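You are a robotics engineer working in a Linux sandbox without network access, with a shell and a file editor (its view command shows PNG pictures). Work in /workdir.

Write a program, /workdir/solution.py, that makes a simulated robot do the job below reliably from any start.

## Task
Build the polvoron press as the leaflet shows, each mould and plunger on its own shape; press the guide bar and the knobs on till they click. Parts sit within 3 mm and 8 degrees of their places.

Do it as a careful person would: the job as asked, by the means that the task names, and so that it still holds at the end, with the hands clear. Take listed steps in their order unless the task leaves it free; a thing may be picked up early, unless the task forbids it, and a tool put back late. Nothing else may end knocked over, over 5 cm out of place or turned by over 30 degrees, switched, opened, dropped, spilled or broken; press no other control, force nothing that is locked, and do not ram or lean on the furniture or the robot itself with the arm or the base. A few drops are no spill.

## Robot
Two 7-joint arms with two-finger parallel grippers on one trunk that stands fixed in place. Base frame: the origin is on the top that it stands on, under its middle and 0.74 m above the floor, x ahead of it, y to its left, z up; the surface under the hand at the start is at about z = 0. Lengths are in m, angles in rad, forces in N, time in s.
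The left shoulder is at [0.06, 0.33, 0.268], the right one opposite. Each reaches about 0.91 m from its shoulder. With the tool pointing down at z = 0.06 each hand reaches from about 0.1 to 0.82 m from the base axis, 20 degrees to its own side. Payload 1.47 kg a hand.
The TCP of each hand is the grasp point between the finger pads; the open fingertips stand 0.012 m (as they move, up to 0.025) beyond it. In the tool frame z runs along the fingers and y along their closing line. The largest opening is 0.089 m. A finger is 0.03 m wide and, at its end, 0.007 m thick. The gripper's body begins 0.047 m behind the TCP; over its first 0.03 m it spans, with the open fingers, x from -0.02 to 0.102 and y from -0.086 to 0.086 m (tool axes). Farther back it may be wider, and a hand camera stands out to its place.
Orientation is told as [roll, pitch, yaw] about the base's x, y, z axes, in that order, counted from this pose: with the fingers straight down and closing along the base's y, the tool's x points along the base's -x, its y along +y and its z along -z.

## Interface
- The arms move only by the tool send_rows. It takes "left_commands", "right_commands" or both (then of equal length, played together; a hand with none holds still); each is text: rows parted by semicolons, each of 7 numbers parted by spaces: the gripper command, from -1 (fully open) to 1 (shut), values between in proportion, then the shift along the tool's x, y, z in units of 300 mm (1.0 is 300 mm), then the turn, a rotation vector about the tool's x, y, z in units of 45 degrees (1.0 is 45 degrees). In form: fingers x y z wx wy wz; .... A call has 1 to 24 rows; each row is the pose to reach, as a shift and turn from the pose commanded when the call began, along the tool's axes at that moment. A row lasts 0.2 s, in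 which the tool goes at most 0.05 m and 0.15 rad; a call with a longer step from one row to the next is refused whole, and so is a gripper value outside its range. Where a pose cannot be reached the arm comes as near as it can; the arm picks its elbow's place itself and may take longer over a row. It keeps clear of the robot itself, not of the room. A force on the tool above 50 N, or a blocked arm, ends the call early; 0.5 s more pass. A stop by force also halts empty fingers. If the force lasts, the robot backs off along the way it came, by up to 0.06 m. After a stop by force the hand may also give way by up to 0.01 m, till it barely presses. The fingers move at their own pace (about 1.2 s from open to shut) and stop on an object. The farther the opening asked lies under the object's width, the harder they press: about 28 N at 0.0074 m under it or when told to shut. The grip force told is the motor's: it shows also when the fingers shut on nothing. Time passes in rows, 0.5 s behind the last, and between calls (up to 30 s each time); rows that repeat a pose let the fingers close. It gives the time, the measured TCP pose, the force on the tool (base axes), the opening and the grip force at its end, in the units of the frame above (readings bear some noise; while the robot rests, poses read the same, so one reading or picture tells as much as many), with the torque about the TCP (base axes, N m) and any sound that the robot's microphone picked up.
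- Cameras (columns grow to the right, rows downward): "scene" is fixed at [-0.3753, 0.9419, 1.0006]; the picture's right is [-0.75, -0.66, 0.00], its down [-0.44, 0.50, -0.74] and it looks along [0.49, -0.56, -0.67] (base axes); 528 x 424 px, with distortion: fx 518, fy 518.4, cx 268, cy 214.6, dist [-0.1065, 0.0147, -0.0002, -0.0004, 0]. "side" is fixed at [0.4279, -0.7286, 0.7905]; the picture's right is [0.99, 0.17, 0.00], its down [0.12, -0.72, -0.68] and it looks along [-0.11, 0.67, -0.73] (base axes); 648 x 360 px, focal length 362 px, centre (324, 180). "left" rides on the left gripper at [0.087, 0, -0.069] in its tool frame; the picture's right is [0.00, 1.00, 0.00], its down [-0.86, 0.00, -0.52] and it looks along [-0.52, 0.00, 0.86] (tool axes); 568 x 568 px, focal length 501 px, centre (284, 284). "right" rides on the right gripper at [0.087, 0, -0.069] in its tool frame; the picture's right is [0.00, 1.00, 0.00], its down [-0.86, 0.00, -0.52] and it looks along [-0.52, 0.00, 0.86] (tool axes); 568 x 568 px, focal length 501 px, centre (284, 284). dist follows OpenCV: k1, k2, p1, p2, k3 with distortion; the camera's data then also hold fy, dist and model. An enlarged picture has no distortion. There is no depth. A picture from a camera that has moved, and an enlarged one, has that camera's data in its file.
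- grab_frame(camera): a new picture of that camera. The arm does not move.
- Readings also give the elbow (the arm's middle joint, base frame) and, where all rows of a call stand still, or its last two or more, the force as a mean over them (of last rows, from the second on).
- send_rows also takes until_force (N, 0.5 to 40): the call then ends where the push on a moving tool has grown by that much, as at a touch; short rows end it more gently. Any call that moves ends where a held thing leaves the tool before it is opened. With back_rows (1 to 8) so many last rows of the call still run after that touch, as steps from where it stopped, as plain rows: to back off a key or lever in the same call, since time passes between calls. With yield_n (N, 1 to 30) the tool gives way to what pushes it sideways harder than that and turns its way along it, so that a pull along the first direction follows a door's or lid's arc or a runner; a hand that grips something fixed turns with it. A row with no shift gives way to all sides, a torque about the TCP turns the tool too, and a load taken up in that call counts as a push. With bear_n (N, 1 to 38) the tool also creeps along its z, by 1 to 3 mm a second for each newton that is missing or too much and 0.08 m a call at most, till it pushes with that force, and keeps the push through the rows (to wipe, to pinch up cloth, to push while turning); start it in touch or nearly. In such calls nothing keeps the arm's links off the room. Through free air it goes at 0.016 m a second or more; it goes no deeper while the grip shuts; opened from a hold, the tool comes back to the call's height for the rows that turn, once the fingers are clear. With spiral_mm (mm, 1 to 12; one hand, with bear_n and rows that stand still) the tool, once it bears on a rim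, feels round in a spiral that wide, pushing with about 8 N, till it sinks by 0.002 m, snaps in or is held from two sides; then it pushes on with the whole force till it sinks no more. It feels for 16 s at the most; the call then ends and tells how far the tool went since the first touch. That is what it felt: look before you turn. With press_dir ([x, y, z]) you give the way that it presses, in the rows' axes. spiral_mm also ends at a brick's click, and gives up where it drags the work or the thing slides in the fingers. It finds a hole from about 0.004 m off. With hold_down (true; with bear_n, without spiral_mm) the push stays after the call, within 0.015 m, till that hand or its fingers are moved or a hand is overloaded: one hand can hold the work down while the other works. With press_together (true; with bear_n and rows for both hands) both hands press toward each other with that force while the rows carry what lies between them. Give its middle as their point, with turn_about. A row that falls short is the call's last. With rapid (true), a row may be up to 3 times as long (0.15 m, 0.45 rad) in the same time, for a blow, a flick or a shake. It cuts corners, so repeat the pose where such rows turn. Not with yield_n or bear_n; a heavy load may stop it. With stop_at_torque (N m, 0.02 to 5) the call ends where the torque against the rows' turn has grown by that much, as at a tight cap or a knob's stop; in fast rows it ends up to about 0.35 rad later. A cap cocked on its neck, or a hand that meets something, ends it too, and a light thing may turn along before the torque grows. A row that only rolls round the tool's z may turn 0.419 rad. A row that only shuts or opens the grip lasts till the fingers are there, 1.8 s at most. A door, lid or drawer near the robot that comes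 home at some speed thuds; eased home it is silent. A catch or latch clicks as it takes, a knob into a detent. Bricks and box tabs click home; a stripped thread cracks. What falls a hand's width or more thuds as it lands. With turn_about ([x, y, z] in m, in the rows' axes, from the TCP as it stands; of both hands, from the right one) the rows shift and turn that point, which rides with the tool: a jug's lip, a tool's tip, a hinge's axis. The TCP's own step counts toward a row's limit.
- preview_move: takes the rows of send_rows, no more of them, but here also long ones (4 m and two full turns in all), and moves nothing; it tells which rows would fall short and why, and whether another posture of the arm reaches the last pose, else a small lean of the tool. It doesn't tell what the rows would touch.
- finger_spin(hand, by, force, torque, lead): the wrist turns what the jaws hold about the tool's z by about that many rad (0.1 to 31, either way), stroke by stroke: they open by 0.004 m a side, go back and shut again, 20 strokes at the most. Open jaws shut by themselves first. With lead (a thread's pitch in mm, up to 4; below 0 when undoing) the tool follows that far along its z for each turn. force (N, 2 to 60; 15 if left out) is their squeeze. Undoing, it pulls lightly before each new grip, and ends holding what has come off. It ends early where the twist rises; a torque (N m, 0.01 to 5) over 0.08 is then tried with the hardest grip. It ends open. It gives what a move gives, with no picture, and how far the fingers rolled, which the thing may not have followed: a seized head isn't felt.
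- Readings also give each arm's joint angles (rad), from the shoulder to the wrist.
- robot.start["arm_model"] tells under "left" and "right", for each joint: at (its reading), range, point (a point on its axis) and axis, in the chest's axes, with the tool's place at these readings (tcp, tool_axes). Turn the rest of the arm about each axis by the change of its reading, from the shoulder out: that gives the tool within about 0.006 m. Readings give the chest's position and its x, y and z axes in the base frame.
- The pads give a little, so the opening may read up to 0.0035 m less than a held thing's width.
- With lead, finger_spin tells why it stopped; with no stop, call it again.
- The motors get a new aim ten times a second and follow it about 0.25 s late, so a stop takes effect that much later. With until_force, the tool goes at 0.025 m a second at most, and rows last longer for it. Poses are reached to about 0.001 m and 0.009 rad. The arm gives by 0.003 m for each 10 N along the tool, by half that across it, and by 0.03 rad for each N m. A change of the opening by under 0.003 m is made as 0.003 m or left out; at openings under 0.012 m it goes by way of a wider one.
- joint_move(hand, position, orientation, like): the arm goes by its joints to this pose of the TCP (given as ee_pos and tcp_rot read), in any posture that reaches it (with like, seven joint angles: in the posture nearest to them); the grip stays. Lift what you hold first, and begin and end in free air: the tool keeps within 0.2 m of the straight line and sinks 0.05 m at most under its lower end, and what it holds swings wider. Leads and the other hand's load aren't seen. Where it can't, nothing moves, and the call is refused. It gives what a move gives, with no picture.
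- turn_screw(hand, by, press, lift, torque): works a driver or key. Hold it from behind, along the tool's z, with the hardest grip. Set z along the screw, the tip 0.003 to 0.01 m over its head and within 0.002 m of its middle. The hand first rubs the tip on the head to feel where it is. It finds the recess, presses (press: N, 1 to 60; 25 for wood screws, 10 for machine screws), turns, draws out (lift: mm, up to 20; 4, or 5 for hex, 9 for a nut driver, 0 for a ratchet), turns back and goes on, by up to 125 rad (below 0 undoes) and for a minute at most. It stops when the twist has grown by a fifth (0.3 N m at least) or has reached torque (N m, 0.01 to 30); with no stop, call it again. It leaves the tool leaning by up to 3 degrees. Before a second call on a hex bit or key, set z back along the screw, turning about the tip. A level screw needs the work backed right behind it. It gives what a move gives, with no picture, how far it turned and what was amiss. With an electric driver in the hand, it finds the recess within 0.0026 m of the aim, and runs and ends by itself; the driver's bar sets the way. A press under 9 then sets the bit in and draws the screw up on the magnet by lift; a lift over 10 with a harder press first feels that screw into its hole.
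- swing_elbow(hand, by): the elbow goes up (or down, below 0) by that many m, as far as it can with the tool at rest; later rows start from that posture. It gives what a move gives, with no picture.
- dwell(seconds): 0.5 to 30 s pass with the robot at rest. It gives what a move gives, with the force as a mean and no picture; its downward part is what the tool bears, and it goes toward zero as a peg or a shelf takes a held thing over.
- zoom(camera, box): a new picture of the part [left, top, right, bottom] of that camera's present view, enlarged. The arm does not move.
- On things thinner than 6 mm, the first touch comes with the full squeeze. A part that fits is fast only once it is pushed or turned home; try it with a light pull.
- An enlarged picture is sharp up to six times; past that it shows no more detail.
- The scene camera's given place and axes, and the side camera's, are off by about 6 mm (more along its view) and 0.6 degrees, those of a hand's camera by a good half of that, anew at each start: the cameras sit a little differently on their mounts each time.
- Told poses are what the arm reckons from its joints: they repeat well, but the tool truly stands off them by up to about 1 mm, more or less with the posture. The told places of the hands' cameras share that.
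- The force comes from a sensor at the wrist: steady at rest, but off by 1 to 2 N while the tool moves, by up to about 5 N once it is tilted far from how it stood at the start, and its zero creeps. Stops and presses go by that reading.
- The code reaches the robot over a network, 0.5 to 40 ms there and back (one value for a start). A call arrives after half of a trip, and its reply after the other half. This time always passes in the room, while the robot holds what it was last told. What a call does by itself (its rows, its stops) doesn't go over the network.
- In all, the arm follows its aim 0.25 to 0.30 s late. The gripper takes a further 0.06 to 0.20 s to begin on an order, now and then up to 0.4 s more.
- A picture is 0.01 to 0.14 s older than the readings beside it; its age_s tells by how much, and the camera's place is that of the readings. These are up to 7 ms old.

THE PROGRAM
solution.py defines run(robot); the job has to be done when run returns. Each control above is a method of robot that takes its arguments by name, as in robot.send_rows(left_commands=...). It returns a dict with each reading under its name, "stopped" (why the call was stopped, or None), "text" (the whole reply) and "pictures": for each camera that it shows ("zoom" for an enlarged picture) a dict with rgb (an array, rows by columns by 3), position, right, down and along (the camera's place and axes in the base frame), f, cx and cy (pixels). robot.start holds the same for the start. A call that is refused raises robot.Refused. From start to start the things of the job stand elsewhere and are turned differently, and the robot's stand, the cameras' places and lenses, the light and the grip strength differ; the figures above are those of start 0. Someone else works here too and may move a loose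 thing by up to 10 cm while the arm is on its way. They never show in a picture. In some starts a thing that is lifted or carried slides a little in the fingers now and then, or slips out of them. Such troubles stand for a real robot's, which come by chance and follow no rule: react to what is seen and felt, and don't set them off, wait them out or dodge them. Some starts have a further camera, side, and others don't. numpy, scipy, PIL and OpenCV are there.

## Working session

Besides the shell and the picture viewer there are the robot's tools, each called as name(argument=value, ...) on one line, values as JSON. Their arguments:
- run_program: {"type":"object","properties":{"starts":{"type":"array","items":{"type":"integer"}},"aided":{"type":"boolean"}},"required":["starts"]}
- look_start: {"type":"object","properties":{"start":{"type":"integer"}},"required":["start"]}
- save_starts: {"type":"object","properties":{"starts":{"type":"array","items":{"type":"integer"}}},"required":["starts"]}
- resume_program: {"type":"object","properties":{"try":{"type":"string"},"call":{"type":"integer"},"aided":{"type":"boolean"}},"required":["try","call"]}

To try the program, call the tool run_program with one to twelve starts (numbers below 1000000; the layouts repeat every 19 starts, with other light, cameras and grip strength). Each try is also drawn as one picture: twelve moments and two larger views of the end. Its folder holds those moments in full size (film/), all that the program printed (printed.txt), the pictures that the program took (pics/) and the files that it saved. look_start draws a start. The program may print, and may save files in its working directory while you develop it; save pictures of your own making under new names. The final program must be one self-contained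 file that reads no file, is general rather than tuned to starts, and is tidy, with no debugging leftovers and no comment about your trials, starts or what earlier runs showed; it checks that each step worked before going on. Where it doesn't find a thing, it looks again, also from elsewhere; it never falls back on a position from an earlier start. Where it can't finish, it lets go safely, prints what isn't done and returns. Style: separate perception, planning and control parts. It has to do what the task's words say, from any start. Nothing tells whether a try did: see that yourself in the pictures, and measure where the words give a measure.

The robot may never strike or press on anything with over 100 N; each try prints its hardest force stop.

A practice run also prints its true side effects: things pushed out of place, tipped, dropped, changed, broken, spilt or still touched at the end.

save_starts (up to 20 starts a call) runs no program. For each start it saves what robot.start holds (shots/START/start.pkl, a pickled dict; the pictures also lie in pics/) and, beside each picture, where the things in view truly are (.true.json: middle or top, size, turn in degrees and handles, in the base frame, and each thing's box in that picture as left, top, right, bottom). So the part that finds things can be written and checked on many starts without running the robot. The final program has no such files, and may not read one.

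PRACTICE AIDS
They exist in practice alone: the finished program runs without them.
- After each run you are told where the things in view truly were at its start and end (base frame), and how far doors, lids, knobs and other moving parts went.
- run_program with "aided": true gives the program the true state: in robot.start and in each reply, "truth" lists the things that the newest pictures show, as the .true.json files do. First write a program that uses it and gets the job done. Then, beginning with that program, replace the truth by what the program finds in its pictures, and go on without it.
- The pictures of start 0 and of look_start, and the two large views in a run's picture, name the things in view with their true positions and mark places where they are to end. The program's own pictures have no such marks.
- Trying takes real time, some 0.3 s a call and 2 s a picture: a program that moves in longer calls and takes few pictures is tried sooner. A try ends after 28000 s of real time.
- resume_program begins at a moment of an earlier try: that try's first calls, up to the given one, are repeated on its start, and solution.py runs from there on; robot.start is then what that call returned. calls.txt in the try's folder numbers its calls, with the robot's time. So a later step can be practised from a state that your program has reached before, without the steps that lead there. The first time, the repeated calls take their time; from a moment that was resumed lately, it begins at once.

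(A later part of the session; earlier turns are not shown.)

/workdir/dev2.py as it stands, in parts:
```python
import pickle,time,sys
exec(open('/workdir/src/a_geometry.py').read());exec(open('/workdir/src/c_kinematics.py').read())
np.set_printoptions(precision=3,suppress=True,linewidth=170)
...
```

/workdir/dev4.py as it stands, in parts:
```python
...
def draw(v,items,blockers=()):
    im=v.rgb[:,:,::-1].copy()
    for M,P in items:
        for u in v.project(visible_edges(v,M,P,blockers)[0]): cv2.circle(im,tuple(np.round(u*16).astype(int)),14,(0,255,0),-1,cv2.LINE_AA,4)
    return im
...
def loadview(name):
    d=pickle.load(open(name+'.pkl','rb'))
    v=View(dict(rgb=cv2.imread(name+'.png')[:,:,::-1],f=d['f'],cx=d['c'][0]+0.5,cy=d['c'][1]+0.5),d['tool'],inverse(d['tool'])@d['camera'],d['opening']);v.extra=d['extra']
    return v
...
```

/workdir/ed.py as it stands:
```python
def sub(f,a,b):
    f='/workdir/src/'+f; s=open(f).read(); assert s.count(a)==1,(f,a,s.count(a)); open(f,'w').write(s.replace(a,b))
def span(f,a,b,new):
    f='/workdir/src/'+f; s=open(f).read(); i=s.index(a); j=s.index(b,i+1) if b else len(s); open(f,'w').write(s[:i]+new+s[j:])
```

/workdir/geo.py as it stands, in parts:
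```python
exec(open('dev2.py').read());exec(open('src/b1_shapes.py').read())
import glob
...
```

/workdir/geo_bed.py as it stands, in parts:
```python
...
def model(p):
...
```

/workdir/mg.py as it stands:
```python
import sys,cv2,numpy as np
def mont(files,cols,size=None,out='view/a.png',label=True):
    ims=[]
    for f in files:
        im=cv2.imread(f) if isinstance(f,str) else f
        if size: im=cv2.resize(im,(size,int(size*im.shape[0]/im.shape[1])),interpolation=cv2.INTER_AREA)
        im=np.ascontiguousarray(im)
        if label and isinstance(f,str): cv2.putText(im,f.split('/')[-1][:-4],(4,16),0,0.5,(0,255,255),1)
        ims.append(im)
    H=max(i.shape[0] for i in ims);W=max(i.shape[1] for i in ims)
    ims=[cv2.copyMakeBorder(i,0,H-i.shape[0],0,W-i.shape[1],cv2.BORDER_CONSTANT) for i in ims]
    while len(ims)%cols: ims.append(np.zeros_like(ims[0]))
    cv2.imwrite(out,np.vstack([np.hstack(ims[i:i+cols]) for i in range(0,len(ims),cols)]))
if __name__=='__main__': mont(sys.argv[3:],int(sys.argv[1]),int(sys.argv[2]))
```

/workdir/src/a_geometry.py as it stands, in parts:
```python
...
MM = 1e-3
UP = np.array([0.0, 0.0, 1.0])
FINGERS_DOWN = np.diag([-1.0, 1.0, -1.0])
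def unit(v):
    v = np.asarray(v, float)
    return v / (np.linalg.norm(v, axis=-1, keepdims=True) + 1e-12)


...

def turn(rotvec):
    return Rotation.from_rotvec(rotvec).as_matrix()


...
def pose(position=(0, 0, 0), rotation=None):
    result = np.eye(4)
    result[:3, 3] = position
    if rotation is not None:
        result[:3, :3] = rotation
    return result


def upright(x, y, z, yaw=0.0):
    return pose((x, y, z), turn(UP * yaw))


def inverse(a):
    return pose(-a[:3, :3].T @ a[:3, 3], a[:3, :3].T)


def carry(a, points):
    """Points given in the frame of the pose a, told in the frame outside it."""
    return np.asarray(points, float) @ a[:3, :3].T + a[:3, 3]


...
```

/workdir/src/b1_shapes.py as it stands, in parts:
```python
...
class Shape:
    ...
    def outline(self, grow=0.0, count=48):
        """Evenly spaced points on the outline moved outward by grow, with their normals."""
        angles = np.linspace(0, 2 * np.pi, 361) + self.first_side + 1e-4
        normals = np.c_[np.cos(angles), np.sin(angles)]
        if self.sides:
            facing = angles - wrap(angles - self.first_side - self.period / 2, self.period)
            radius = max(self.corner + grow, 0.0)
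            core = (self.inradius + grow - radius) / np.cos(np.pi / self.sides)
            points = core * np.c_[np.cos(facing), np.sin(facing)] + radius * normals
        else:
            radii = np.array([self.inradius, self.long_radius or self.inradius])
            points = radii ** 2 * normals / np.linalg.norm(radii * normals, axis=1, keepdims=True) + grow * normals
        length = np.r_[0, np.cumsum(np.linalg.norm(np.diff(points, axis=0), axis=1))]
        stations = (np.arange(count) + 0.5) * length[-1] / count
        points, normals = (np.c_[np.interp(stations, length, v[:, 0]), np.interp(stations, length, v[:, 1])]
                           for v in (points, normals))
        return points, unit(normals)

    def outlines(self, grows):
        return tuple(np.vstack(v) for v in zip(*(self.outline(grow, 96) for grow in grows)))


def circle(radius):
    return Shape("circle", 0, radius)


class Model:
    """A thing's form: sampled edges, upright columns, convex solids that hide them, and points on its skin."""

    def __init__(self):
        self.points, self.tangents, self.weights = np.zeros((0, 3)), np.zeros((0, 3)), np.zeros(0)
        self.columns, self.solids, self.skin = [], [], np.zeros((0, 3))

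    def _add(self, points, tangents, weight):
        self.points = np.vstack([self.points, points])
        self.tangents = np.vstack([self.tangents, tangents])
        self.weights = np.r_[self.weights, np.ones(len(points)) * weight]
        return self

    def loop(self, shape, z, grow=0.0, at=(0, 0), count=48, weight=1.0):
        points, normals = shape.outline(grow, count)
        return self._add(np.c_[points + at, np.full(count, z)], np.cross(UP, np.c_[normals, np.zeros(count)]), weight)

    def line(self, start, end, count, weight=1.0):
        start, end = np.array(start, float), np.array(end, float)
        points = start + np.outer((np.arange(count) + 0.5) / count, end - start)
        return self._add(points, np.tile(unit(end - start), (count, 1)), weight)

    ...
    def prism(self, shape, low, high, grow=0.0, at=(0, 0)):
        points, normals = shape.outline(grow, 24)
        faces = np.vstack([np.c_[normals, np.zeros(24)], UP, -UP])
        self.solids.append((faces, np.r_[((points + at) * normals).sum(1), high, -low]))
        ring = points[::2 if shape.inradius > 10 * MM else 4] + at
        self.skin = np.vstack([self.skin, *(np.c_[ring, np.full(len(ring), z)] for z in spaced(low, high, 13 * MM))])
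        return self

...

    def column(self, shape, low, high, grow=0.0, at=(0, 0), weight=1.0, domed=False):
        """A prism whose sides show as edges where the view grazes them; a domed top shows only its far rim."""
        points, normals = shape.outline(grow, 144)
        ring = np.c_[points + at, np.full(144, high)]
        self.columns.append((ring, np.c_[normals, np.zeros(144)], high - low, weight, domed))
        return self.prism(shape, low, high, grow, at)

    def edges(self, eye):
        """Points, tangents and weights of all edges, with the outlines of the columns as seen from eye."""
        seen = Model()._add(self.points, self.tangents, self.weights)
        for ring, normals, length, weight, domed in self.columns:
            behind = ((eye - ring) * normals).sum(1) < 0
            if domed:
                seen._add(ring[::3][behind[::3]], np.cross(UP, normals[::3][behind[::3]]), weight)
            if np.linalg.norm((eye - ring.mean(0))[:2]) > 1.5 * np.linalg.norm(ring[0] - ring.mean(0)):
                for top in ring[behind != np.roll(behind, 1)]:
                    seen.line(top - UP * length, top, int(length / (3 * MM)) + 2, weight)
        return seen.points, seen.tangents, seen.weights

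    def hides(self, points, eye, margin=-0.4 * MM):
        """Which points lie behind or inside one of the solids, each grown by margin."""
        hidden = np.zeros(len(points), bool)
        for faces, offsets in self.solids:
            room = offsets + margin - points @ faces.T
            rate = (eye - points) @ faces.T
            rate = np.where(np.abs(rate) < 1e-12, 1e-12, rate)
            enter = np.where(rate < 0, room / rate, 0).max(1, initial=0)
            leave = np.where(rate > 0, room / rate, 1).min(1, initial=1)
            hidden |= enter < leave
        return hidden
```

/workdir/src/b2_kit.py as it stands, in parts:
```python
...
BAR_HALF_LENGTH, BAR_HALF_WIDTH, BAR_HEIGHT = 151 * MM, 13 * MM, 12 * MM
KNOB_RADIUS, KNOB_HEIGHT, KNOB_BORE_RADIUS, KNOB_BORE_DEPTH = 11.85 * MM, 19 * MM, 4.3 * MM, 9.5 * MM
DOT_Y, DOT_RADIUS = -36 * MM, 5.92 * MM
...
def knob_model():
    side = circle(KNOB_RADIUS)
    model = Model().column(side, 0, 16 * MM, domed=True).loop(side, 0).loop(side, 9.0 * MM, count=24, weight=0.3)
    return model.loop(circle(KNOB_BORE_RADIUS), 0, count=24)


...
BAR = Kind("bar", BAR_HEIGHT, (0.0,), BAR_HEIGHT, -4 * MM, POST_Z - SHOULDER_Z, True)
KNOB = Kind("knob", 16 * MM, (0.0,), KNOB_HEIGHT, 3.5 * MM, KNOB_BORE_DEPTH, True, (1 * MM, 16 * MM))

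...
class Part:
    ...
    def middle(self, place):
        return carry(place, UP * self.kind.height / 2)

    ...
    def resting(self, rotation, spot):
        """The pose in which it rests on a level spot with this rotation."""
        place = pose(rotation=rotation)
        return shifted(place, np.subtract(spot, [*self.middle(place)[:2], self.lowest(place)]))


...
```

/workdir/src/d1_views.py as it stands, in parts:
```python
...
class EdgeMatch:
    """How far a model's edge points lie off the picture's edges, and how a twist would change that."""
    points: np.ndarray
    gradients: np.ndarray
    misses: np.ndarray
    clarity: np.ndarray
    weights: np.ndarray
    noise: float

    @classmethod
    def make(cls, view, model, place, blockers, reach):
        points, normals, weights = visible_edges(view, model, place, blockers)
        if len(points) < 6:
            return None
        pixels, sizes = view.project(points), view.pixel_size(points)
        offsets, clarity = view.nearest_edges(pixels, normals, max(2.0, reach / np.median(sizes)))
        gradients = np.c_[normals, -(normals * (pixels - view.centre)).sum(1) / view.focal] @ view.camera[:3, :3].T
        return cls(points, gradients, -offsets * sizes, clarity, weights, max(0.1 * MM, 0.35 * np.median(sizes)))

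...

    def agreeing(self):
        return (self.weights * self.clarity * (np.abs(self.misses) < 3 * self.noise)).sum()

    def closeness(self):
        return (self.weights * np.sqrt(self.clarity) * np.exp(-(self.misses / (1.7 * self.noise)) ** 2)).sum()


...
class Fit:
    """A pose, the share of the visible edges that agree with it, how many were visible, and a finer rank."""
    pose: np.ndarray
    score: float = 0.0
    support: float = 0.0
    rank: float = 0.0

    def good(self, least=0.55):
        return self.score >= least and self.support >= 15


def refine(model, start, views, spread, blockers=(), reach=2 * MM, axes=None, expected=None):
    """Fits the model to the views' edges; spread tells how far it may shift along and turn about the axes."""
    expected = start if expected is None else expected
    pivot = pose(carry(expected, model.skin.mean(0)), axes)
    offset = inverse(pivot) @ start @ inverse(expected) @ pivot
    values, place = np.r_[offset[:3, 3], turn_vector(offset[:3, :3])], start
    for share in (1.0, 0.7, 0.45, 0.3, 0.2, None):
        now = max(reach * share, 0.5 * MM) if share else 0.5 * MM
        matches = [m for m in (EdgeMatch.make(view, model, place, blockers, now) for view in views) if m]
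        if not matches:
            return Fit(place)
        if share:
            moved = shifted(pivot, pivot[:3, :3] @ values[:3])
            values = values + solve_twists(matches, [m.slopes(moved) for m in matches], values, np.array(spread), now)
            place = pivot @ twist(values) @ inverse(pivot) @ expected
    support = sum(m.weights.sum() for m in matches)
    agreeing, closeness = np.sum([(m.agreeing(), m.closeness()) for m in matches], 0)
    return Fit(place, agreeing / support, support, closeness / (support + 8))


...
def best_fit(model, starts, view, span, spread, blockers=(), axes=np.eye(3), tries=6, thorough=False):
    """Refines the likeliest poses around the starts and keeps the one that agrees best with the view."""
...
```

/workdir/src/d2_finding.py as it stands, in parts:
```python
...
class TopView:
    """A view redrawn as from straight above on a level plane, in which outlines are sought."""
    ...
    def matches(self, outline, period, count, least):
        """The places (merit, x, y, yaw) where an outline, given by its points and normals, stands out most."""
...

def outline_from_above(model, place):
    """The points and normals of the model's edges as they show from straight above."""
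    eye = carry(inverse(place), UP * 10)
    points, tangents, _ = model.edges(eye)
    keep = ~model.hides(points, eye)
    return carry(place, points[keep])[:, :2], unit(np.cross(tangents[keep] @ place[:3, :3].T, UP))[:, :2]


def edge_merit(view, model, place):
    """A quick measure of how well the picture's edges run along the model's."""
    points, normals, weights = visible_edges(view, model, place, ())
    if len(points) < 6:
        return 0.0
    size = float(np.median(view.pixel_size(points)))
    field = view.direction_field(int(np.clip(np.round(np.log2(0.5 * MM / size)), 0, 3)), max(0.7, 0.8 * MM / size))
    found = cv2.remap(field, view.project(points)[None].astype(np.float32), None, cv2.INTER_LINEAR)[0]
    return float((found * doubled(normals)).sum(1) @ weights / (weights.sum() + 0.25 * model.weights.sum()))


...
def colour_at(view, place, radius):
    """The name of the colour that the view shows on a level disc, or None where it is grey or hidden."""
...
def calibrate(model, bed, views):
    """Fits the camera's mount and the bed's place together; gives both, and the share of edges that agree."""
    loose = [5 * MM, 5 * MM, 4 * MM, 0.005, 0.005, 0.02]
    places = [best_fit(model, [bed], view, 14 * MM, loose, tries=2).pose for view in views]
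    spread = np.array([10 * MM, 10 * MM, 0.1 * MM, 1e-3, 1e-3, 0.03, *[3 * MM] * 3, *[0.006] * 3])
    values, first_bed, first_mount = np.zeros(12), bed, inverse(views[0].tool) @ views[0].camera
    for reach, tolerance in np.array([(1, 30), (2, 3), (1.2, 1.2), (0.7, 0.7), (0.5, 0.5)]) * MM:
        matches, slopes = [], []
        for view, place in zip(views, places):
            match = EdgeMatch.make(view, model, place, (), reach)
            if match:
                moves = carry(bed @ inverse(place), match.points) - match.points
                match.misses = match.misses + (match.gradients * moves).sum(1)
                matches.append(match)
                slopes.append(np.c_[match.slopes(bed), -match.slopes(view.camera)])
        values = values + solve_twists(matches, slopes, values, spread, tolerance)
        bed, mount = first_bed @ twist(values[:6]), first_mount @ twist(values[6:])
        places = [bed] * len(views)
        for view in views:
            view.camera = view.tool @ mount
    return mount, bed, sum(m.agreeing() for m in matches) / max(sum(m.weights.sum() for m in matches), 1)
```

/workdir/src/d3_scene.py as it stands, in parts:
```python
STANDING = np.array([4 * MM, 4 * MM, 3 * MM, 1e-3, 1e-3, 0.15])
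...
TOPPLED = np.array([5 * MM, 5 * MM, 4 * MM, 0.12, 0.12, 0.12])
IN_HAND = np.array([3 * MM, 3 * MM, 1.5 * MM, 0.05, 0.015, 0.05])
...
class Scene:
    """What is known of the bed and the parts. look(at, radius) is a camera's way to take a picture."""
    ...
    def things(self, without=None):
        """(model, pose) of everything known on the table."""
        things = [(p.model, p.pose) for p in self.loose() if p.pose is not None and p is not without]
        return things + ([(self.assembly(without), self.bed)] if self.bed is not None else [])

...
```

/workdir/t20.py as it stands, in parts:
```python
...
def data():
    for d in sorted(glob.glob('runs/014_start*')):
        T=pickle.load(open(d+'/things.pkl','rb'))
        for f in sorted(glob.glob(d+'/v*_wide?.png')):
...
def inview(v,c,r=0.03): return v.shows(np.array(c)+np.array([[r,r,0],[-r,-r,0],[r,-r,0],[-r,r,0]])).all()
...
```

View /workdir/view/a.png

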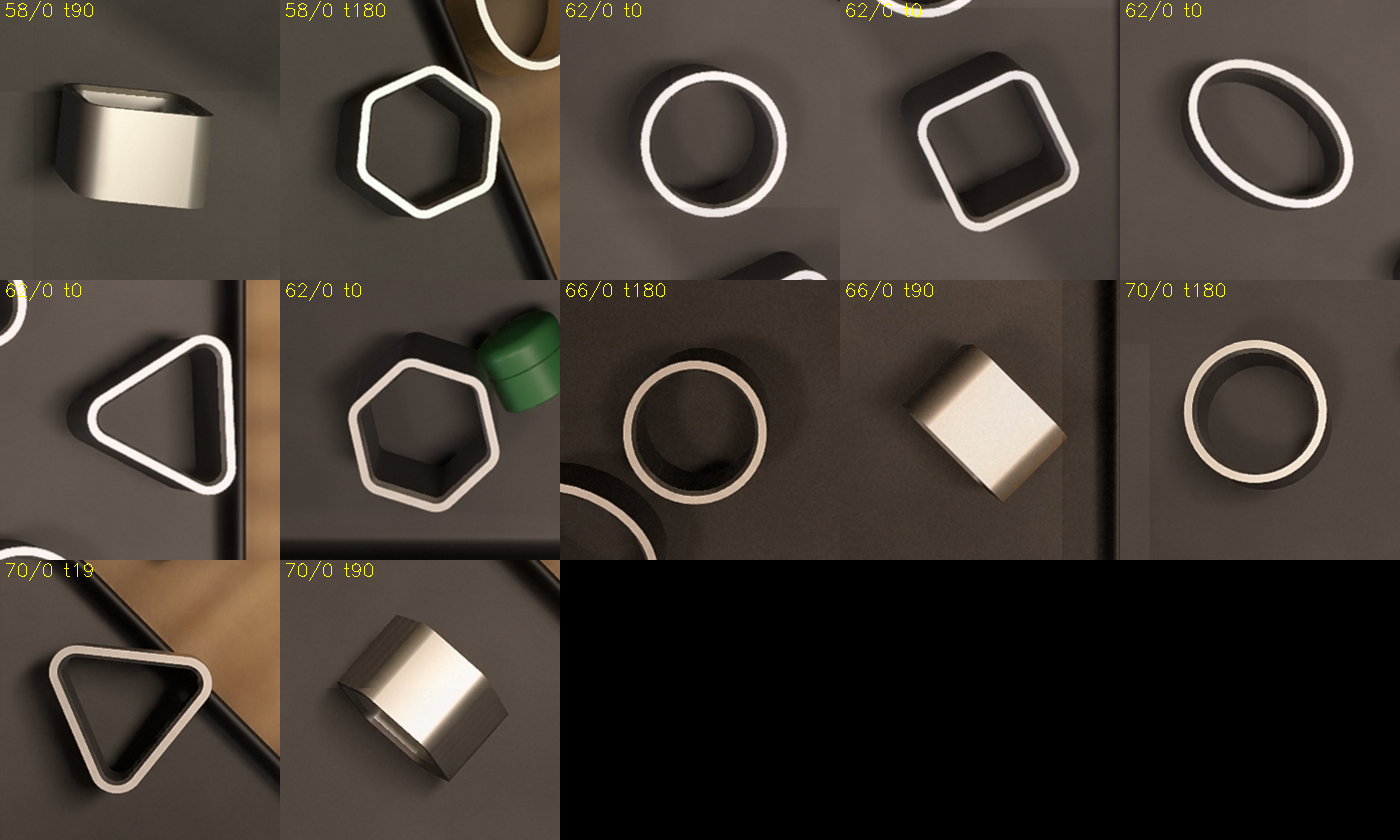

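```bash
cd /workdir; python3 - <<'E'
from ed import *
span('b1_shapes.py','    def column(','    def hides','''    def column(self, shape, low, high, grow=0.0, at=(0, 0), weight=1.0, fillet=0.0):
        """A prism whose sides show as edges where the view grazes them; so does a fillet that rounds off its top."""
        points, normals = shape.outline(grow, 144)
        ring = np.c_[points + at, np.full(144, high)]
        self.columns.append((ring, np.c_[normals, np.zeros(144)], high - low, weight, fillet))
        return self.prism(shape, low, high, grow, at)

    def edges(self, eye):
        """Points, tangents and weights of all edges, with the outlines of the columns as seen from eye."""
        seen = Model()._add(self.points, self.tangents, self.weights)
        for ring, normals, length, weight, fillet in self.columns:
            facing = ((eye - ring) * normals).sum(1)
            if fillet:
                above = eye[2] - ring[0, 2]
                grazed = (facing * above < 0) & (np.arange(len(ring)) % 3 == 0)
                across = unit(normals * abs(above) + np.outer(np.abs(facing), UP))
                seen._add((ring + fillet * (across - normals))[grazed], np.cross(across, unit(eye - ring))[grazed], weight)
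            if np.linalg.norm((eye - ring.mean(0))[:2]) > 1.5 * np.linalg.norm(ring[0] - ring.mean(0)):
                for top in ring[(facing < 0) != np.roll(facing < 0, 1)]:
                    seen.line(top - UP * length, top, int(length / (3 * MM)) + 2, weight)
        return seen.points, seen.tangents, seen.weights

''')
sub('b2_kit.py','column(side, 0, 16 * MM, domed=True)','column(side, 0, 14 * MM, fillet=5 * MM)')
E
cat > t21.py <<'E'
exec(open('/workdir/t20.py').read().split("if __name__")[0])
def km(f,H,g=9.0,zb=0):
    side=circle(KNOB_RADIUS)
    return Model().column(side,0,(H-f)*MM,fillet=f*MM).loop(side,zb*MM).loop(side,g*MM,count=24,weight=0.3).loop(circle(4.2*MM),-0*MM,count=24)
hand=[]
for d in ('44','47','51','52','53'):
    for f in sorted(glob.glob(f'runs/012_start{d}/v*_line.png'))[-8::2]:
        v=loadview(f[:-4]);hand.append((v,v.extra[0]))
S=Scene();kn=S.parts[-1];lying=[];stand=[]
for n,T,v,look in data():
    for name,t in T['things'].items():
        c=np.array(t['centre'])
        if 'knob' in name and inview(v,c):
            z=look(c,0.03)
            if t.get('tilt',0)==90:
                starts=[kn.resting(turn(UP*a)@kn.on_side,c-UP*0.012) for a in np.arange(36)*np.pi/18]
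                f=best_fit(km(4,19),starts,z,5*MM,TOPPLED,tries=12,thorough=True);lying.append((z,f.pose))
            elif t.get('tilt',0)<3: stand.append((z,upright(c[0],c[1],c[2]-0.01)))
print(len(hand),len(lying),len(stand))
T2=TOPPLED*[1,1,.3,1,1,1]
for f,H in ((.01,16),(3,18),(3,19),(4,18),(4,19),(4,20),(5,19),(5,20),(6,19),(6,20)):
    m=km(f,H)
    r=[np.mean([(x.rank,x.score) for x in [refine(m,P,[v],sp) for v,P in G]],0) for G,sp in ((hand,IN_HAND*[1,1,1,.4,1,.4]),(lying,T2),(stand,STANDING))]
    print(f,H,*r)
m=km(4,19);mont([draw(v,[(m,refine(m,P,[v],T2).pose)])[134:434,134:434] for v,P in lying[:4]+hand[:8:2]],4)
E
python3 t21.py
```

```text
20 9 15
0.01 16 [0.687 0.987] [0.517 0.766] [0.679 0.973]
3 18 [0.759 0.993] [0.548 0.829] [0.7   0.982]
3 19 [0.672 0.943] [0.536 0.78 ] [0.65  0.963]
4 18 [0.763 0.997] [0.54 0.81] [0.731 0.983]
4 19 [0.689 0.963] [0.558 0.802] [0.694 0.973]
4 20 [0.599 0.858] [0.507 0.723] [0.647 0.959]
5 19 [0.693 0.974] [0.566 0.808] [0.728 0.987]
5 20 [0.628 0.933] [0.519 0.731] [0.689 0.978]
6 19 [0.69  0.976] [0.565 0.806] [0.733 0.981]
6 20 [0.628 0.927] [0.509 0.724] [0.722 0.989]
```

View /workdir/view/a.png

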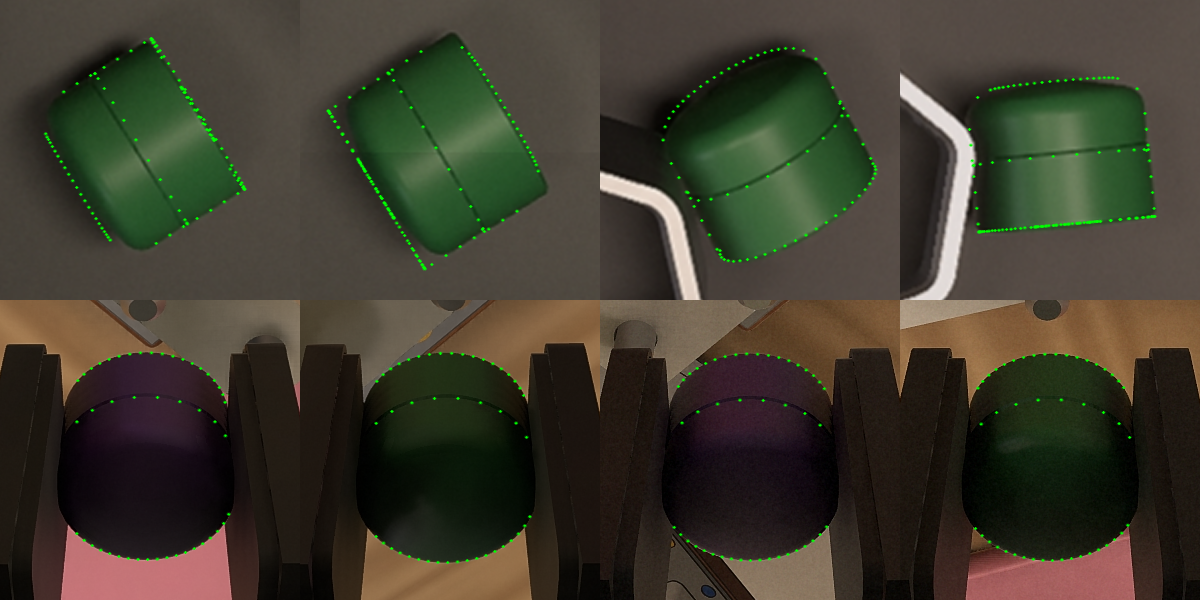

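```bash
cd /workdir; python3 - <<'E'
from ed import *
span('b1_shapes.py','            if fillet:\n                above','            if np.linalg.norm((eye','''            if fillet:
                seen._add(*dome_contour(ring - fillet * normals, fillet, eye), weight)
''')
sub('b1_shapes.py','''            facing = ((eye - ring) * normals).sum(1)
''','''            behind = ((eye - ring) * normals).sum(1) < 0
''')
sub('b1_shapes.py','ring[(facing < 0) != np.roll(facing < 0, 1)]','ring[behind != np.roll(behind, 1)]')
sub('b1_shapes.py','class Model:','''def dome_contour(disc, radius, eye, count=28):
    """Points and tangents of the upper outline that eye sees of a level disc padded all round by radius."""
    ray = unit(eye - disc.mean(0))
    level = unit(np.cross(ray, UP) + 1e-9)
    angles = np.linspace(0, np.pi, 91)
    normals = np.outer(np.cos(angles), level) + np.outer(np.sin(angles), np.cross(level, ray))
    points = disc[(normals @ disc.T).argmax(1)] + radius * normals
    along = np.cross(normals, ray)
    return resampled(points, along, count)


class Model:''')
sub('b1_shapes.py','''    along = np.cross(normals, ray)
    return resampled(points, along, count)''','''    return resampled(points, np.cross(normals, ray), count)''')
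span('b1_shapes.py','        length = np.r_[0, np.cumsum','    def outlines','''        return resampled(points, normals, count)

''')
sub('a_geometry.py','def turn(rotvec):','''def resampled(points, directions, count):
    """Evenly spaced points on a line through the points, each with its direction."""
    length = np.r_[0, np.cumsum(np.linalg.norm(np.diff(points, axis=0), axis=1))]
    stations = (np.arange(count) + 0.5) * length[-1] / count
    points, directions = (np.transpose([np.interp(stations, length, column) for column in v.T]) for v in (points, directions))
    return points, unit(directions)


def turn(rotvec):''')
sub('b2_kit.py','column(side, 0, 14 * MM, fillet=5 * MM)','column(side, 0, KNOB_HEIGHT - 4 * MM, fillet=4 * MM)')
sub('b2_kit.py','11.85 * MM, 19 * MM, 4.3 * MM','11.85 * MM, 18 * MM, 4.2 * MM')
sub('b2_kit.py','(1 * MM, 16 * MM))','(0.5 * MM, 15 * MM))')
# evenness
sub('d1_views.py','''    weights: np.ndarray
    noise: float
''','''    weights: np.ndarray
    normals: np.ndarray
    noise: float
''')
sub('d1_views.py','clarity, weights, max(0.1 * MM','clarity, weights, normals, max(0.1 * MM')
span('d1_views.py','    def agreeing(self):','    def closeness','''    def agreement(self):
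        return self.weights * self.clarity * (np.abs(self.misses) < 3 * self.noise)

    def evenness(self):
        """The share of the edges that agree in the direction in which it is least."""
        shares = (self.normals @ circle(1).outline(0, 12)[1].T) ** 4
        return (self.agreement() @ shares / (self.weights @ shares + 0.5)).min()

''')
sub('d1_views.py','''    """A pose, the share of the visible edges that agree with it, how many were visible, and a finer rank."""''','''    """A pose, the share of the visible edges that agree with it, how many were visible, and finer measures."""''')
sub('d1_views.py','    rank: float = 0.0\n','    rank: float = 0.0\n    evenness: float = 0.0\n')
sub('d1_views.py','''np.sum([(m.agreeing(), m.closeness()) for m in matches], 0)
    return Fit(place, agreeing / support, support, closeness / (support + 8))''','''np.sum([(m.agreement().sum(), m.closeness()) for m in matches], 0)
    return Fit(place, agreeing / support, support, closeness / (support + 8), matches[-1].evenness())''')
sub('d2_finding.py','sum(m.agreeing() for m in matches)','sum(m.agreement().sum() for m in matches)')
span('d2_finding.py','def outline_from_above','def edge_merit','''def outline_from_above(model, place):
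    """The points and normals of the model's edges as they show from straight above, as many across as along x."""
    eye = carry(inverse(place), UP * 10)
    points, tangents, _ = model.edges(eye)
    keep = ~model.hides(points, eye)
    points, normals = carry(place, points[keep])[:, :2], unit(np.cross(tangents[keep] @ place[:3, :3].T, UP))[:, :2]
    across = np.abs(normals[:, 0]) > 0.7
    chosen = np.r_[np.resize(np.flatnonzero(across), 100), np.resize(np.flatnonzero(~across), 100)]
    return points[chosen], normals[chosen]


''')
E
cat > t22.py <<'E'
exec(open('/workdir/t20.py').read().split("if __name__")[0])
# candidate ranks and true / false fit measures
def scene_for(T,name):
    S=Scene();S.bed=T['bed']
    for p in S.parts:
        t=T['things'].get(p.name);p.pose=T['known'][p.name]
        if t and p.kind is not BAR and (t.get('tilt',0)>3 or np.linalg.norm(p.pose[:2,3]-t['centre'][:2])>0.006):
            c=np.array(t['centre']);p.pose=upright(c[0],c[1],0.004,np.radians(t['yaw'])) if t.get('tilt',0)<30 or t['tilt']>150 else None
    p=next(p for p in S.parts if p.name==name);p.pose=None
    return S,p
if __name__=='__main__':
  for n,T,v,look in data():
    out=[]
    for name,t in T['things'].items():
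        c=np.array(t['centre'])
        if t.get('tilt',0)>10 and inview(v,c) and not ('mould' in name and t['tilt']>150):
            S,p=scene_for(T,name)
            rot,per=(p.on_side,2*np.pi) if 60<t['tilt']<120 else (FINGERS_DOWN,0) if t['tilt']>120 else (np.eye(3),p.period)
            place=p.resting(rot,UP*3*MM);h=p.middle(place)[2]
            m=TopView(v,h,S.things(p)).matches(outline_from_above(p.model,place),per,200,0.1)
            if p.colour: m=[s for s in m if colour_at(v,upright(s[1],s[2],h),KNOB_RADIUS)==p.colour]
            k=[(i,round(float(s[0]),2)) for i,s in enumerate(m) if np.hypot(s[1]-c[0],s[2]-c[1])<0.012]
            out.append(f"{name[:3]}{name.split()[1][0]}{t['tilt']}:{k[0] if k else None}")
    print(n,*out)
E
python3 t22.py
```

```text
58/0 squm90:(0, 0.64) yelk180:(0, 0.91) grek90:(0, 0.6)
58/1 squm90:(0, 0.69) yelk180:(0, 0.91) grek90:(0, 0.6)
58/2 roup100:(2, 0.34) squp90:None ovap97:(0, 0.49)
58/3 ovap97:(0, 0.57)
62/0 bluk180:(0, 0.86) yelk180:(0, 0.88) grek90:(0, 0.56) purk180:(0, 0.81)
62/1 bluk180:(0, 0.84) grek90:(0, 0.53) purk180:(0, 0.83)
62/2 roup100:(0, 0.5) ovap97:(1, 0.51) sixp99:(1, 0.55)
62/3 roup100:(0, 0.51) ovap97:(1, 0.53)
66/0 squm90:(0, 0.59) yelk90:(0, 0.62) grek180:(0, 0.73)
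66/1 squm90:(0, 0.7) grek180:(0, 0.68)
66/2 squp98:(0, 0.31) ovap97:(0, 0.67) trip96:(9, 0.41)
66/3 ovap97:(0, 0.49)
70/0 trim19:(0, 0.9) sixm90:(24, 0.51) redk180:(0, 0.82) bluk90:(0, 0.57) yelk180:(0, 0.9) grek90:(0, 0.58)
70/1 trim19:(0, 0.85) sixm90:(1, 0.66) redk180:(0, 0.85) bluk90:(0, 0.65) grek90:(0, 0.56)
70/2 ovap97:(4, 0.43) trip96:None sixp99:(0, 0.61)
70/3 ovap97:(0, 0.53) sixp99:(7, 0.37)
```

```bash
cd /workdir && wc -l src/*.py devtail.py && cat build.sh && ls runs | tail -20
```

```text
  112 src/a_geometry.py
  128 src/b1_shapes.py
  141 src/b2_kit.py
   36 src/b3_hand.py
   79 src/c_kinematics.py
  227 src/d1_views.py
  144 src/d2_finding.py
  219 src/d3_scene.py
  105 src/e1_motion.py
  197 src/e2_transfer.py
  118 src/f1_arm.py
  418 src/g_job.py
   40 devtail.py
 1964 total
#!/bin/bash
# build.sh dev|final
cd /workdir; python3 - "$1" <<'P'
import glob,sys
s='\n\n'.join(open(f).read().rstrip('\n')+'\n' for f in sorted(glob.glob('src/*.py')))
if sys.argv[1]=='dev': s+=open('devtail.py').read()
else: s=''.join(l for l in s.splitlines(True) if not l.rstrip().endswith('# dev'))
open('solution.py','w').write(s)
P
python3 -c "compile(open('/workdir/solution.py').read(),'s','exec')"
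011_start43
012_start44
012_start45
012_start46
012_start47
012_start48
012_start49
012_start50
012_start51
012_start52
012_start53
012_start54
012_start55
013_start57
013_start60
013_start64
014_start58
014_start62
014_start66
014_start70
```

```bash
cd /workdir && cat src/d3_scene.py
```

```text
STANDING = np.array([4 * MM, 4 * MM, 3 * MM, 1e-3, 1e-3, 0.15])
LEANING = np.array([4 * MM, 4 * MM, 6 * MM, 0.04, 0.08, 0.05])
TOPPLED = np.array([5 * MM, 5 * MM, 4 * MM, 0.12, 0.12, 0.12])
IN_HAND = np.array([3 * MM, 3 * MM, 1.5 * MM, 0.05, 0.015, 0.05])
BED_AT_REST = np.array([2 * MM, 2 * MM, 0.7 * MM, 1e-3, 1e-3, 0.004])


class Scene:
    """What is known of the bed and the parts. look(at, radius) is a camera's way to take a picture."""

    def __init__(self):
        self.parts, self.bed, self._assemblies = kit(), None, {}
        self.level_spots = []
        self.sightings = {}

    def loose(self):
        return [part for part in self.parts if not part.fitted]

    def missing(self):
        return [part for part in self.loose() if part.pose is None]

    def moved(self, part, place):
        """Notes that the part is now at this place (None: unknown), so that older pictures of it no longer hold."""
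        part.pose = place
        self.sightings.pop(part, None)

    def seat_of(self, part):
        return self.bed @ part.seat

    def assembly(self, without=None):
        """The bed with all that is fitted to it, as one model."""
        fitted = tuple(part for part in self.parts if part.fitted and part is not without)
        if fitted not in self._assemblies:
            self._assemblies[fitted] = functools.reduce(lambda m, p: m.include(p.model, p.seat), fitted, bed_model())
        return self._assemblies[fitted]

    def things(self, without=None):
        """(model, pose) of everything known on the table."""
        things = [(p.model, p.pose) for p in self.loose() if p.pose is not None and p is not without]
        return things + ([(self.assembly(without), self.bed)] if self.bed is not None else [])

    def near(self, place, radius, without=None):
        """The things that come within radius of a place."""
        return [(model, at) for model, at in self.things(without)
                if np.linalg.norm(carry(at, model.skin)[:, :2] - place[:2, 3], axis=1).min() < radius]

    def room_aside(self, outward):
        """How far to one side a hand may go: not much beyond where things were seen to stand."""
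        reaches = [outward * part.pose[1, 3] + 0.15 for part in self.parts if part.pose is not None]
        return max([0.38, *reaches] + ([] if self.bed is None else [outward * self.bed[1, 3] + 0.5]))

    def on_bed(self, x, y):
        return self.bed is not None and (np.abs(carry(inverse(self.bed), [x, y, 0])[:2]) < (0.165, 0.058)).all()

    def taken(self, x, y):
        return self.on_bed(x, y) or any(
            np.hypot(*(p.pose[:2, 3] - (x, y))) < 22 * MM for p in self.loose() if p.pose is not None and p.kind is not BAR)

    def seek_bed(self, look):
        bed = find_bed(look(), self.assembly())
        self.bed = self.bed if bed is None else bed
        return bed is not None

    def survey(self, look):
        """Seeks the missing parts in one whole picture, checks each find enlarged, and gives those still missing."""
        view = look()
        for kind in (MOULD, KNOB, PLUNGER, BAR):
            wanted = [part for part in self.missing() if part.kind is kind]
            if wanted and kind is BAR:
                self._seek_bar(view, look, wanted[0])
            elif wanted:
                self._seek_standing(view, look, wanted)
        return self.missing()

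    def _seek_bar(self, view, look, bar):
        bar.pose = find_bar(view, bar.model, self.taken)
        if bar.pose is not None and not self.confirm(bar, look):
            bar.pose = None

    def _seek_standing(self, view, look, wanted):
        kind = wanted[0].kind
        top = TopView(view, kind.outline_z + 3 * MM)
        spots = [spot for shape in {part.shape for part in wanted}
                 for spot in top.matches(shape.outlines(kind.outline_grows), shape.period, 10, 0.62 if kind is MOULD else 0.42)]
        failed = []
        for _, x, y, _ in sorted(spots, reverse=True):
            left = [part for part in wanted if part.pose is None]
            if kind is KNOB:
                left = [p for p in left if p.colour == colour_at(view, upright(x, y, 20 * MM), KNOB_RADIUS)]
            if left and len(failed) < 6 and not self.taken(x, y) and all(np.hypot(x - a, y - b) > 0.012 for a, b in failed):
                part, fit = self._identify(look(np.array([x, y, kind.height / 2]), 0.03 + kind.height / 3), x, y, left)
                if part in left and fit.good(0.72):
                    part.pose = fit.pose
                    self.level_spots.append(fit.pose[:3, 3])
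                else:
                    failed.append((x, y))

    def _identify(self, view, x, y, wanted):
        """Which part stands at a spot: one of the wanted ones, or another that might be taken for them."""
        alike = [MOULD] if wanted[0].kind is MOULD else [PLUNGER]
        rivals = [part for part in self.parts if part.kind in alike]
        if wanted[0].kind is not MOULD:
            rivals.append(wanted[0] if wanted[0].kind is KNOB else self.parts[-1])
        fits = {part: self.fit_standing(part, view, upright(x, y, 3 * MM), 6 * MM, True) for part in rivals}
        part = max(fits, key=lambda p: fits[p].rank)
        whole = view.shows(carry(fits[part].pose, part.model.skin)).mean() > 0.85
        log('    identify', part.name, round(fits[part].score, 2), whole, desc(fits[part].pose))  # dev
        return part if whole else None, fits[part]

    def fit_standing(self, part, view, guess, span, any_yaw=False):
        yaws = np.arange(0, part.period, 0.14) if any_yaw else np.array([0, -0.12, 0.12])
        starts = [guess @ upright(0, 0, 0, yaw) for yaw in (yaws if part.period else [0])]
        spread = STANDING if part.period else STANDING * [1, 1, 1, 1, 1, 1e-3]
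        return best_fit(part.model, starts, view, span, spread, self.near(guess, 0.06, part), tries=4)

    def seek_fallen(self, part, look):
        """Seeks a part that may lean on something, or lie on its side or its top; tells whether it was found."""
        view, others, best = look(), self.things(part), Fit(None)
        rests = [(np.eye(3), part.period), (part.on_side, 2 * np.pi)] + [(FINGERS_DOWN, 0)] * (part.kind is KNOB)
        for rotation, period in rests:
            place = part.resting(rotation, UP * 3 * MM)
            outline, height = outline_from_above(part.model, place), part.middle(place)[2]
            if stands(place):
                outline, height = part.shape.outlines(part.kind.outline_grows), part.kind.outline_z + 6 * MM
            spots = [(x, y, yaw) for _, x, y, yaw in TopView(view, height, others).matches(outline, period, 30, 0.2)
                     if not part.colour or colour_at(view, upright(x, y, height), KNOB_RADIUS) == part.colour]
            for x, y, yaw in spots[:3]:
                close = look(np.array([x, y, part.middle(place)[2]]), 0.02 + part.kind.height / 2)
                for flip in (0, np.pi) if period > np.pi else (0,):
                    fit = self.fit_fallen(part, [close], upright(x, y, 0, yaw + flip) @ place, True)
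                    if fit.good(0): log('    fallen', round(fit.score, 2), round(fit.rank, 2), desc(fit.pose))  # dev
                    if fit.good(0.68) and fit.rank > best.rank:
                        best, self.sightings[part] = fit, [close]
        part.pose = best.pose
        return best.pose is not None

    def fit_fallen(self, part, views, guess, any_roll=False):
        rolls = np.arange(0, part.period, 0.2) if any_roll and part.period else [0]
        starts = [turned_about(guess @ upright(0, 0, 0, roll), part.middle(guess), tip)
                  for roll in rolls for tip in (0 * UP, *np.eye(3) * 0.17, *np.eye(3) * -0.17)]
        blockers = self.near(guess, 0.08, part)
        fit = best_fit(part.model, starts, views[-1], 10 * MM, TOPPLED, blockers, tries=10, thorough=True)
        return at_best_depth(part.model, fit.pose, views, TOPPLED, blockers)

    def confirm(self, part, look):
        """Measures a loose part anew where it was last seen; tells whether it is there."""
        if part.kind is BAR:
            fit = self._fit_bar(part, look)
        elif tilt_of(part.pose) > 0.06 or part.pose[2, 3] > 12 * MM:
            views = self.sightings.setdefault(part, [])
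            views.append(look(part.middle(part.pose), 0.02 + part.kind.height / 2))
            fit = self.fit_fallen(part, views[-3:], part.pose)
            snap('fallen', views[-1], [(part.model, fit.pose)], [])  # dev
        else:
            view = look(part.pose[:3, 3] + UP * part.kind.height / 3, 0.035 + part.kind.height / 4)
            fit = self.fit_standing(part, view, upright(*part.pose[:2, 3], 2 * MM, yaw_of(part.pose)), 10 * MM)
            if part.colour and colour_at(view, pose(part.middle(fit.pose)), KNOB_RADIUS) not in (part.colour, None):
                fit.score = 0.0
        log('  confirm', round(fit.score, 2), desc(fit.pose))  # dev
        part.pose = fit.pose if fit.good() else part.pose
        return fit.good()

    def _fit_bar(self, part, look):
        views = [look(carry(part.pose, [x, 0, BAR_HEIGHT]), 0.06) for x in (0, -0.11, 0.11)]
        blockers = self.near(part.pose, 0.2, part)
        start = best_fit(part.model, [part.pose], views[0], 10 * MM, LEANING, blockers, part.pose[:3, :3]).pose
        return refine(part.model, start, views, LEANING, blockers, 3 * MM, start[:3, :3])

    def fit_held(self, part, view, hold):
        """The part's pose in the base frame. It may have slid and tipped between the pads since it was held so."""
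        axes, spread = np.roll(view.tool[:3, :3], 1, axis=1), IN_HAND * [1, 1, 1, 1 if part.period else 1e-3, 1, 1]
        blockers = [(self.assembly(part), self.bed)]
        fit = refine(part.model, view.tool @ hold, [view], spread, blockers, axes=axes)
        if fit.score > 0.93 and difference(fit.pose, view.tool @ hold)[0] < 2 * MM:
            return fit
        pads = view.tool @ pose((0, 0, fingertip_reach(view.opening) - 8 * MM))
        for yaws in [(0,), (-0.3, -0.15, 0.15, 0.3)][:2 if part.period else 1]:
            slides = [pose((0, 0, 4 * MM), turn([0, pitch, 0]) @ turn(UP * yaw))
                      for pitch in np.linspace(-0.24, 0.24, 9) for yaw in yaws]
            starts = [pads @ slide @ inverse(pads) @ view.tool @ hold for slide in slides]
            slid = best_fit(part.model, starts, view, 13 * MM, spread, blockers, axes, tries=20, thorough=True)
            slid = at_best_depth(part.model, slid.pose, [view], spread, blockers, axes)
            fit = slid if slid.rank > fit.rank + 0.03 else fit
            if fit.score > 0.88:
                break
        return fit

    def track_bed(self, views, blockers=(), without=None):
        """Measures the bed anew; tells whether it is still about where it was."""
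        model, axes = self.assembly(without), self.bed[:3, :3]
        fit = refine(model, at_height(self.bed, 0), views, BED_AT_REST, blockers, axes=axes)
        if fit.score < 0.6:
            starts = [at_height(self.bed, 0) @ upright(0, 0, 0, yaw) for yaw in (0, -0.04, 0.04)]
            start = best_fit(model, starts, views[0], 15 * MM, BED_AT_REST * [2, 2, 1, 1, 1, 10], blockers, axes).pose
            fit = max(fit, refine(model, start, views, BED_AT_REST * [1, 1, 1, 1, 1, 5], blockers, axes=axes), key=lambda f: f.score)
        if fit.good(0.45):
            self.bed = upright(*fit.pose[:3, 3], yaw_of(fit.pose))
        return fit

    def stem_offset(self, knob, look, blockers):
        """How far the top of the stem that takes the knob stands off its place."""
        place = self.bed @ at_height(knob.seat, BOSS_Z)
        view = look(carry(place, UP * 72 * MM), 0.02)
        fit = best_fit(stem_top_model(), [place], view, 3 * MM, [1.5 * MM, 1.5 * MM, 0.3 * MM, 1e-4, 1e-4, 1e-4], blockers)
        log('    stem', round(fit.score, 2), (fit.pose - place)[:3, 3] * 1000)  # dev
        return (fit.pose - place)[:3, 3] if fit.good(0.65) else np.zeros(3)

    def seating(self, part, seat, look):
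        """The part as the camera sees it near the pose seat."""
        view = look(part.middle(seat), 0.06)
        spread = [2 * MM, 2 * MM, 3 * MM, 0.03, 0.03, 0.05 if part.period else 1e-4]
        blockers = [(self.assembly(part), self.bed)] if part.kind is PLUNGER else []
        starts = [shifted(seat, UP * rise) for rise in (0, 3 * MM, 6 * MM)]
        fit = refine(part.model, seat, [view], spread, blockers, axes=seat[:3, :3])
        if fit.score < 0.8:
            fit = max(fit, best_fit(part.model, starts, view, 5 * MM, spread, blockers, seat[:3, :3]), key=lambda f: f.score)
        log('  seated', round(fit.score, 2), round(fit.support), desc(inverse(seat) @ fit.pose))  # dev
        snap('seated', view, [(part.model, fit.pose)], [])  # dev
        return fit
```

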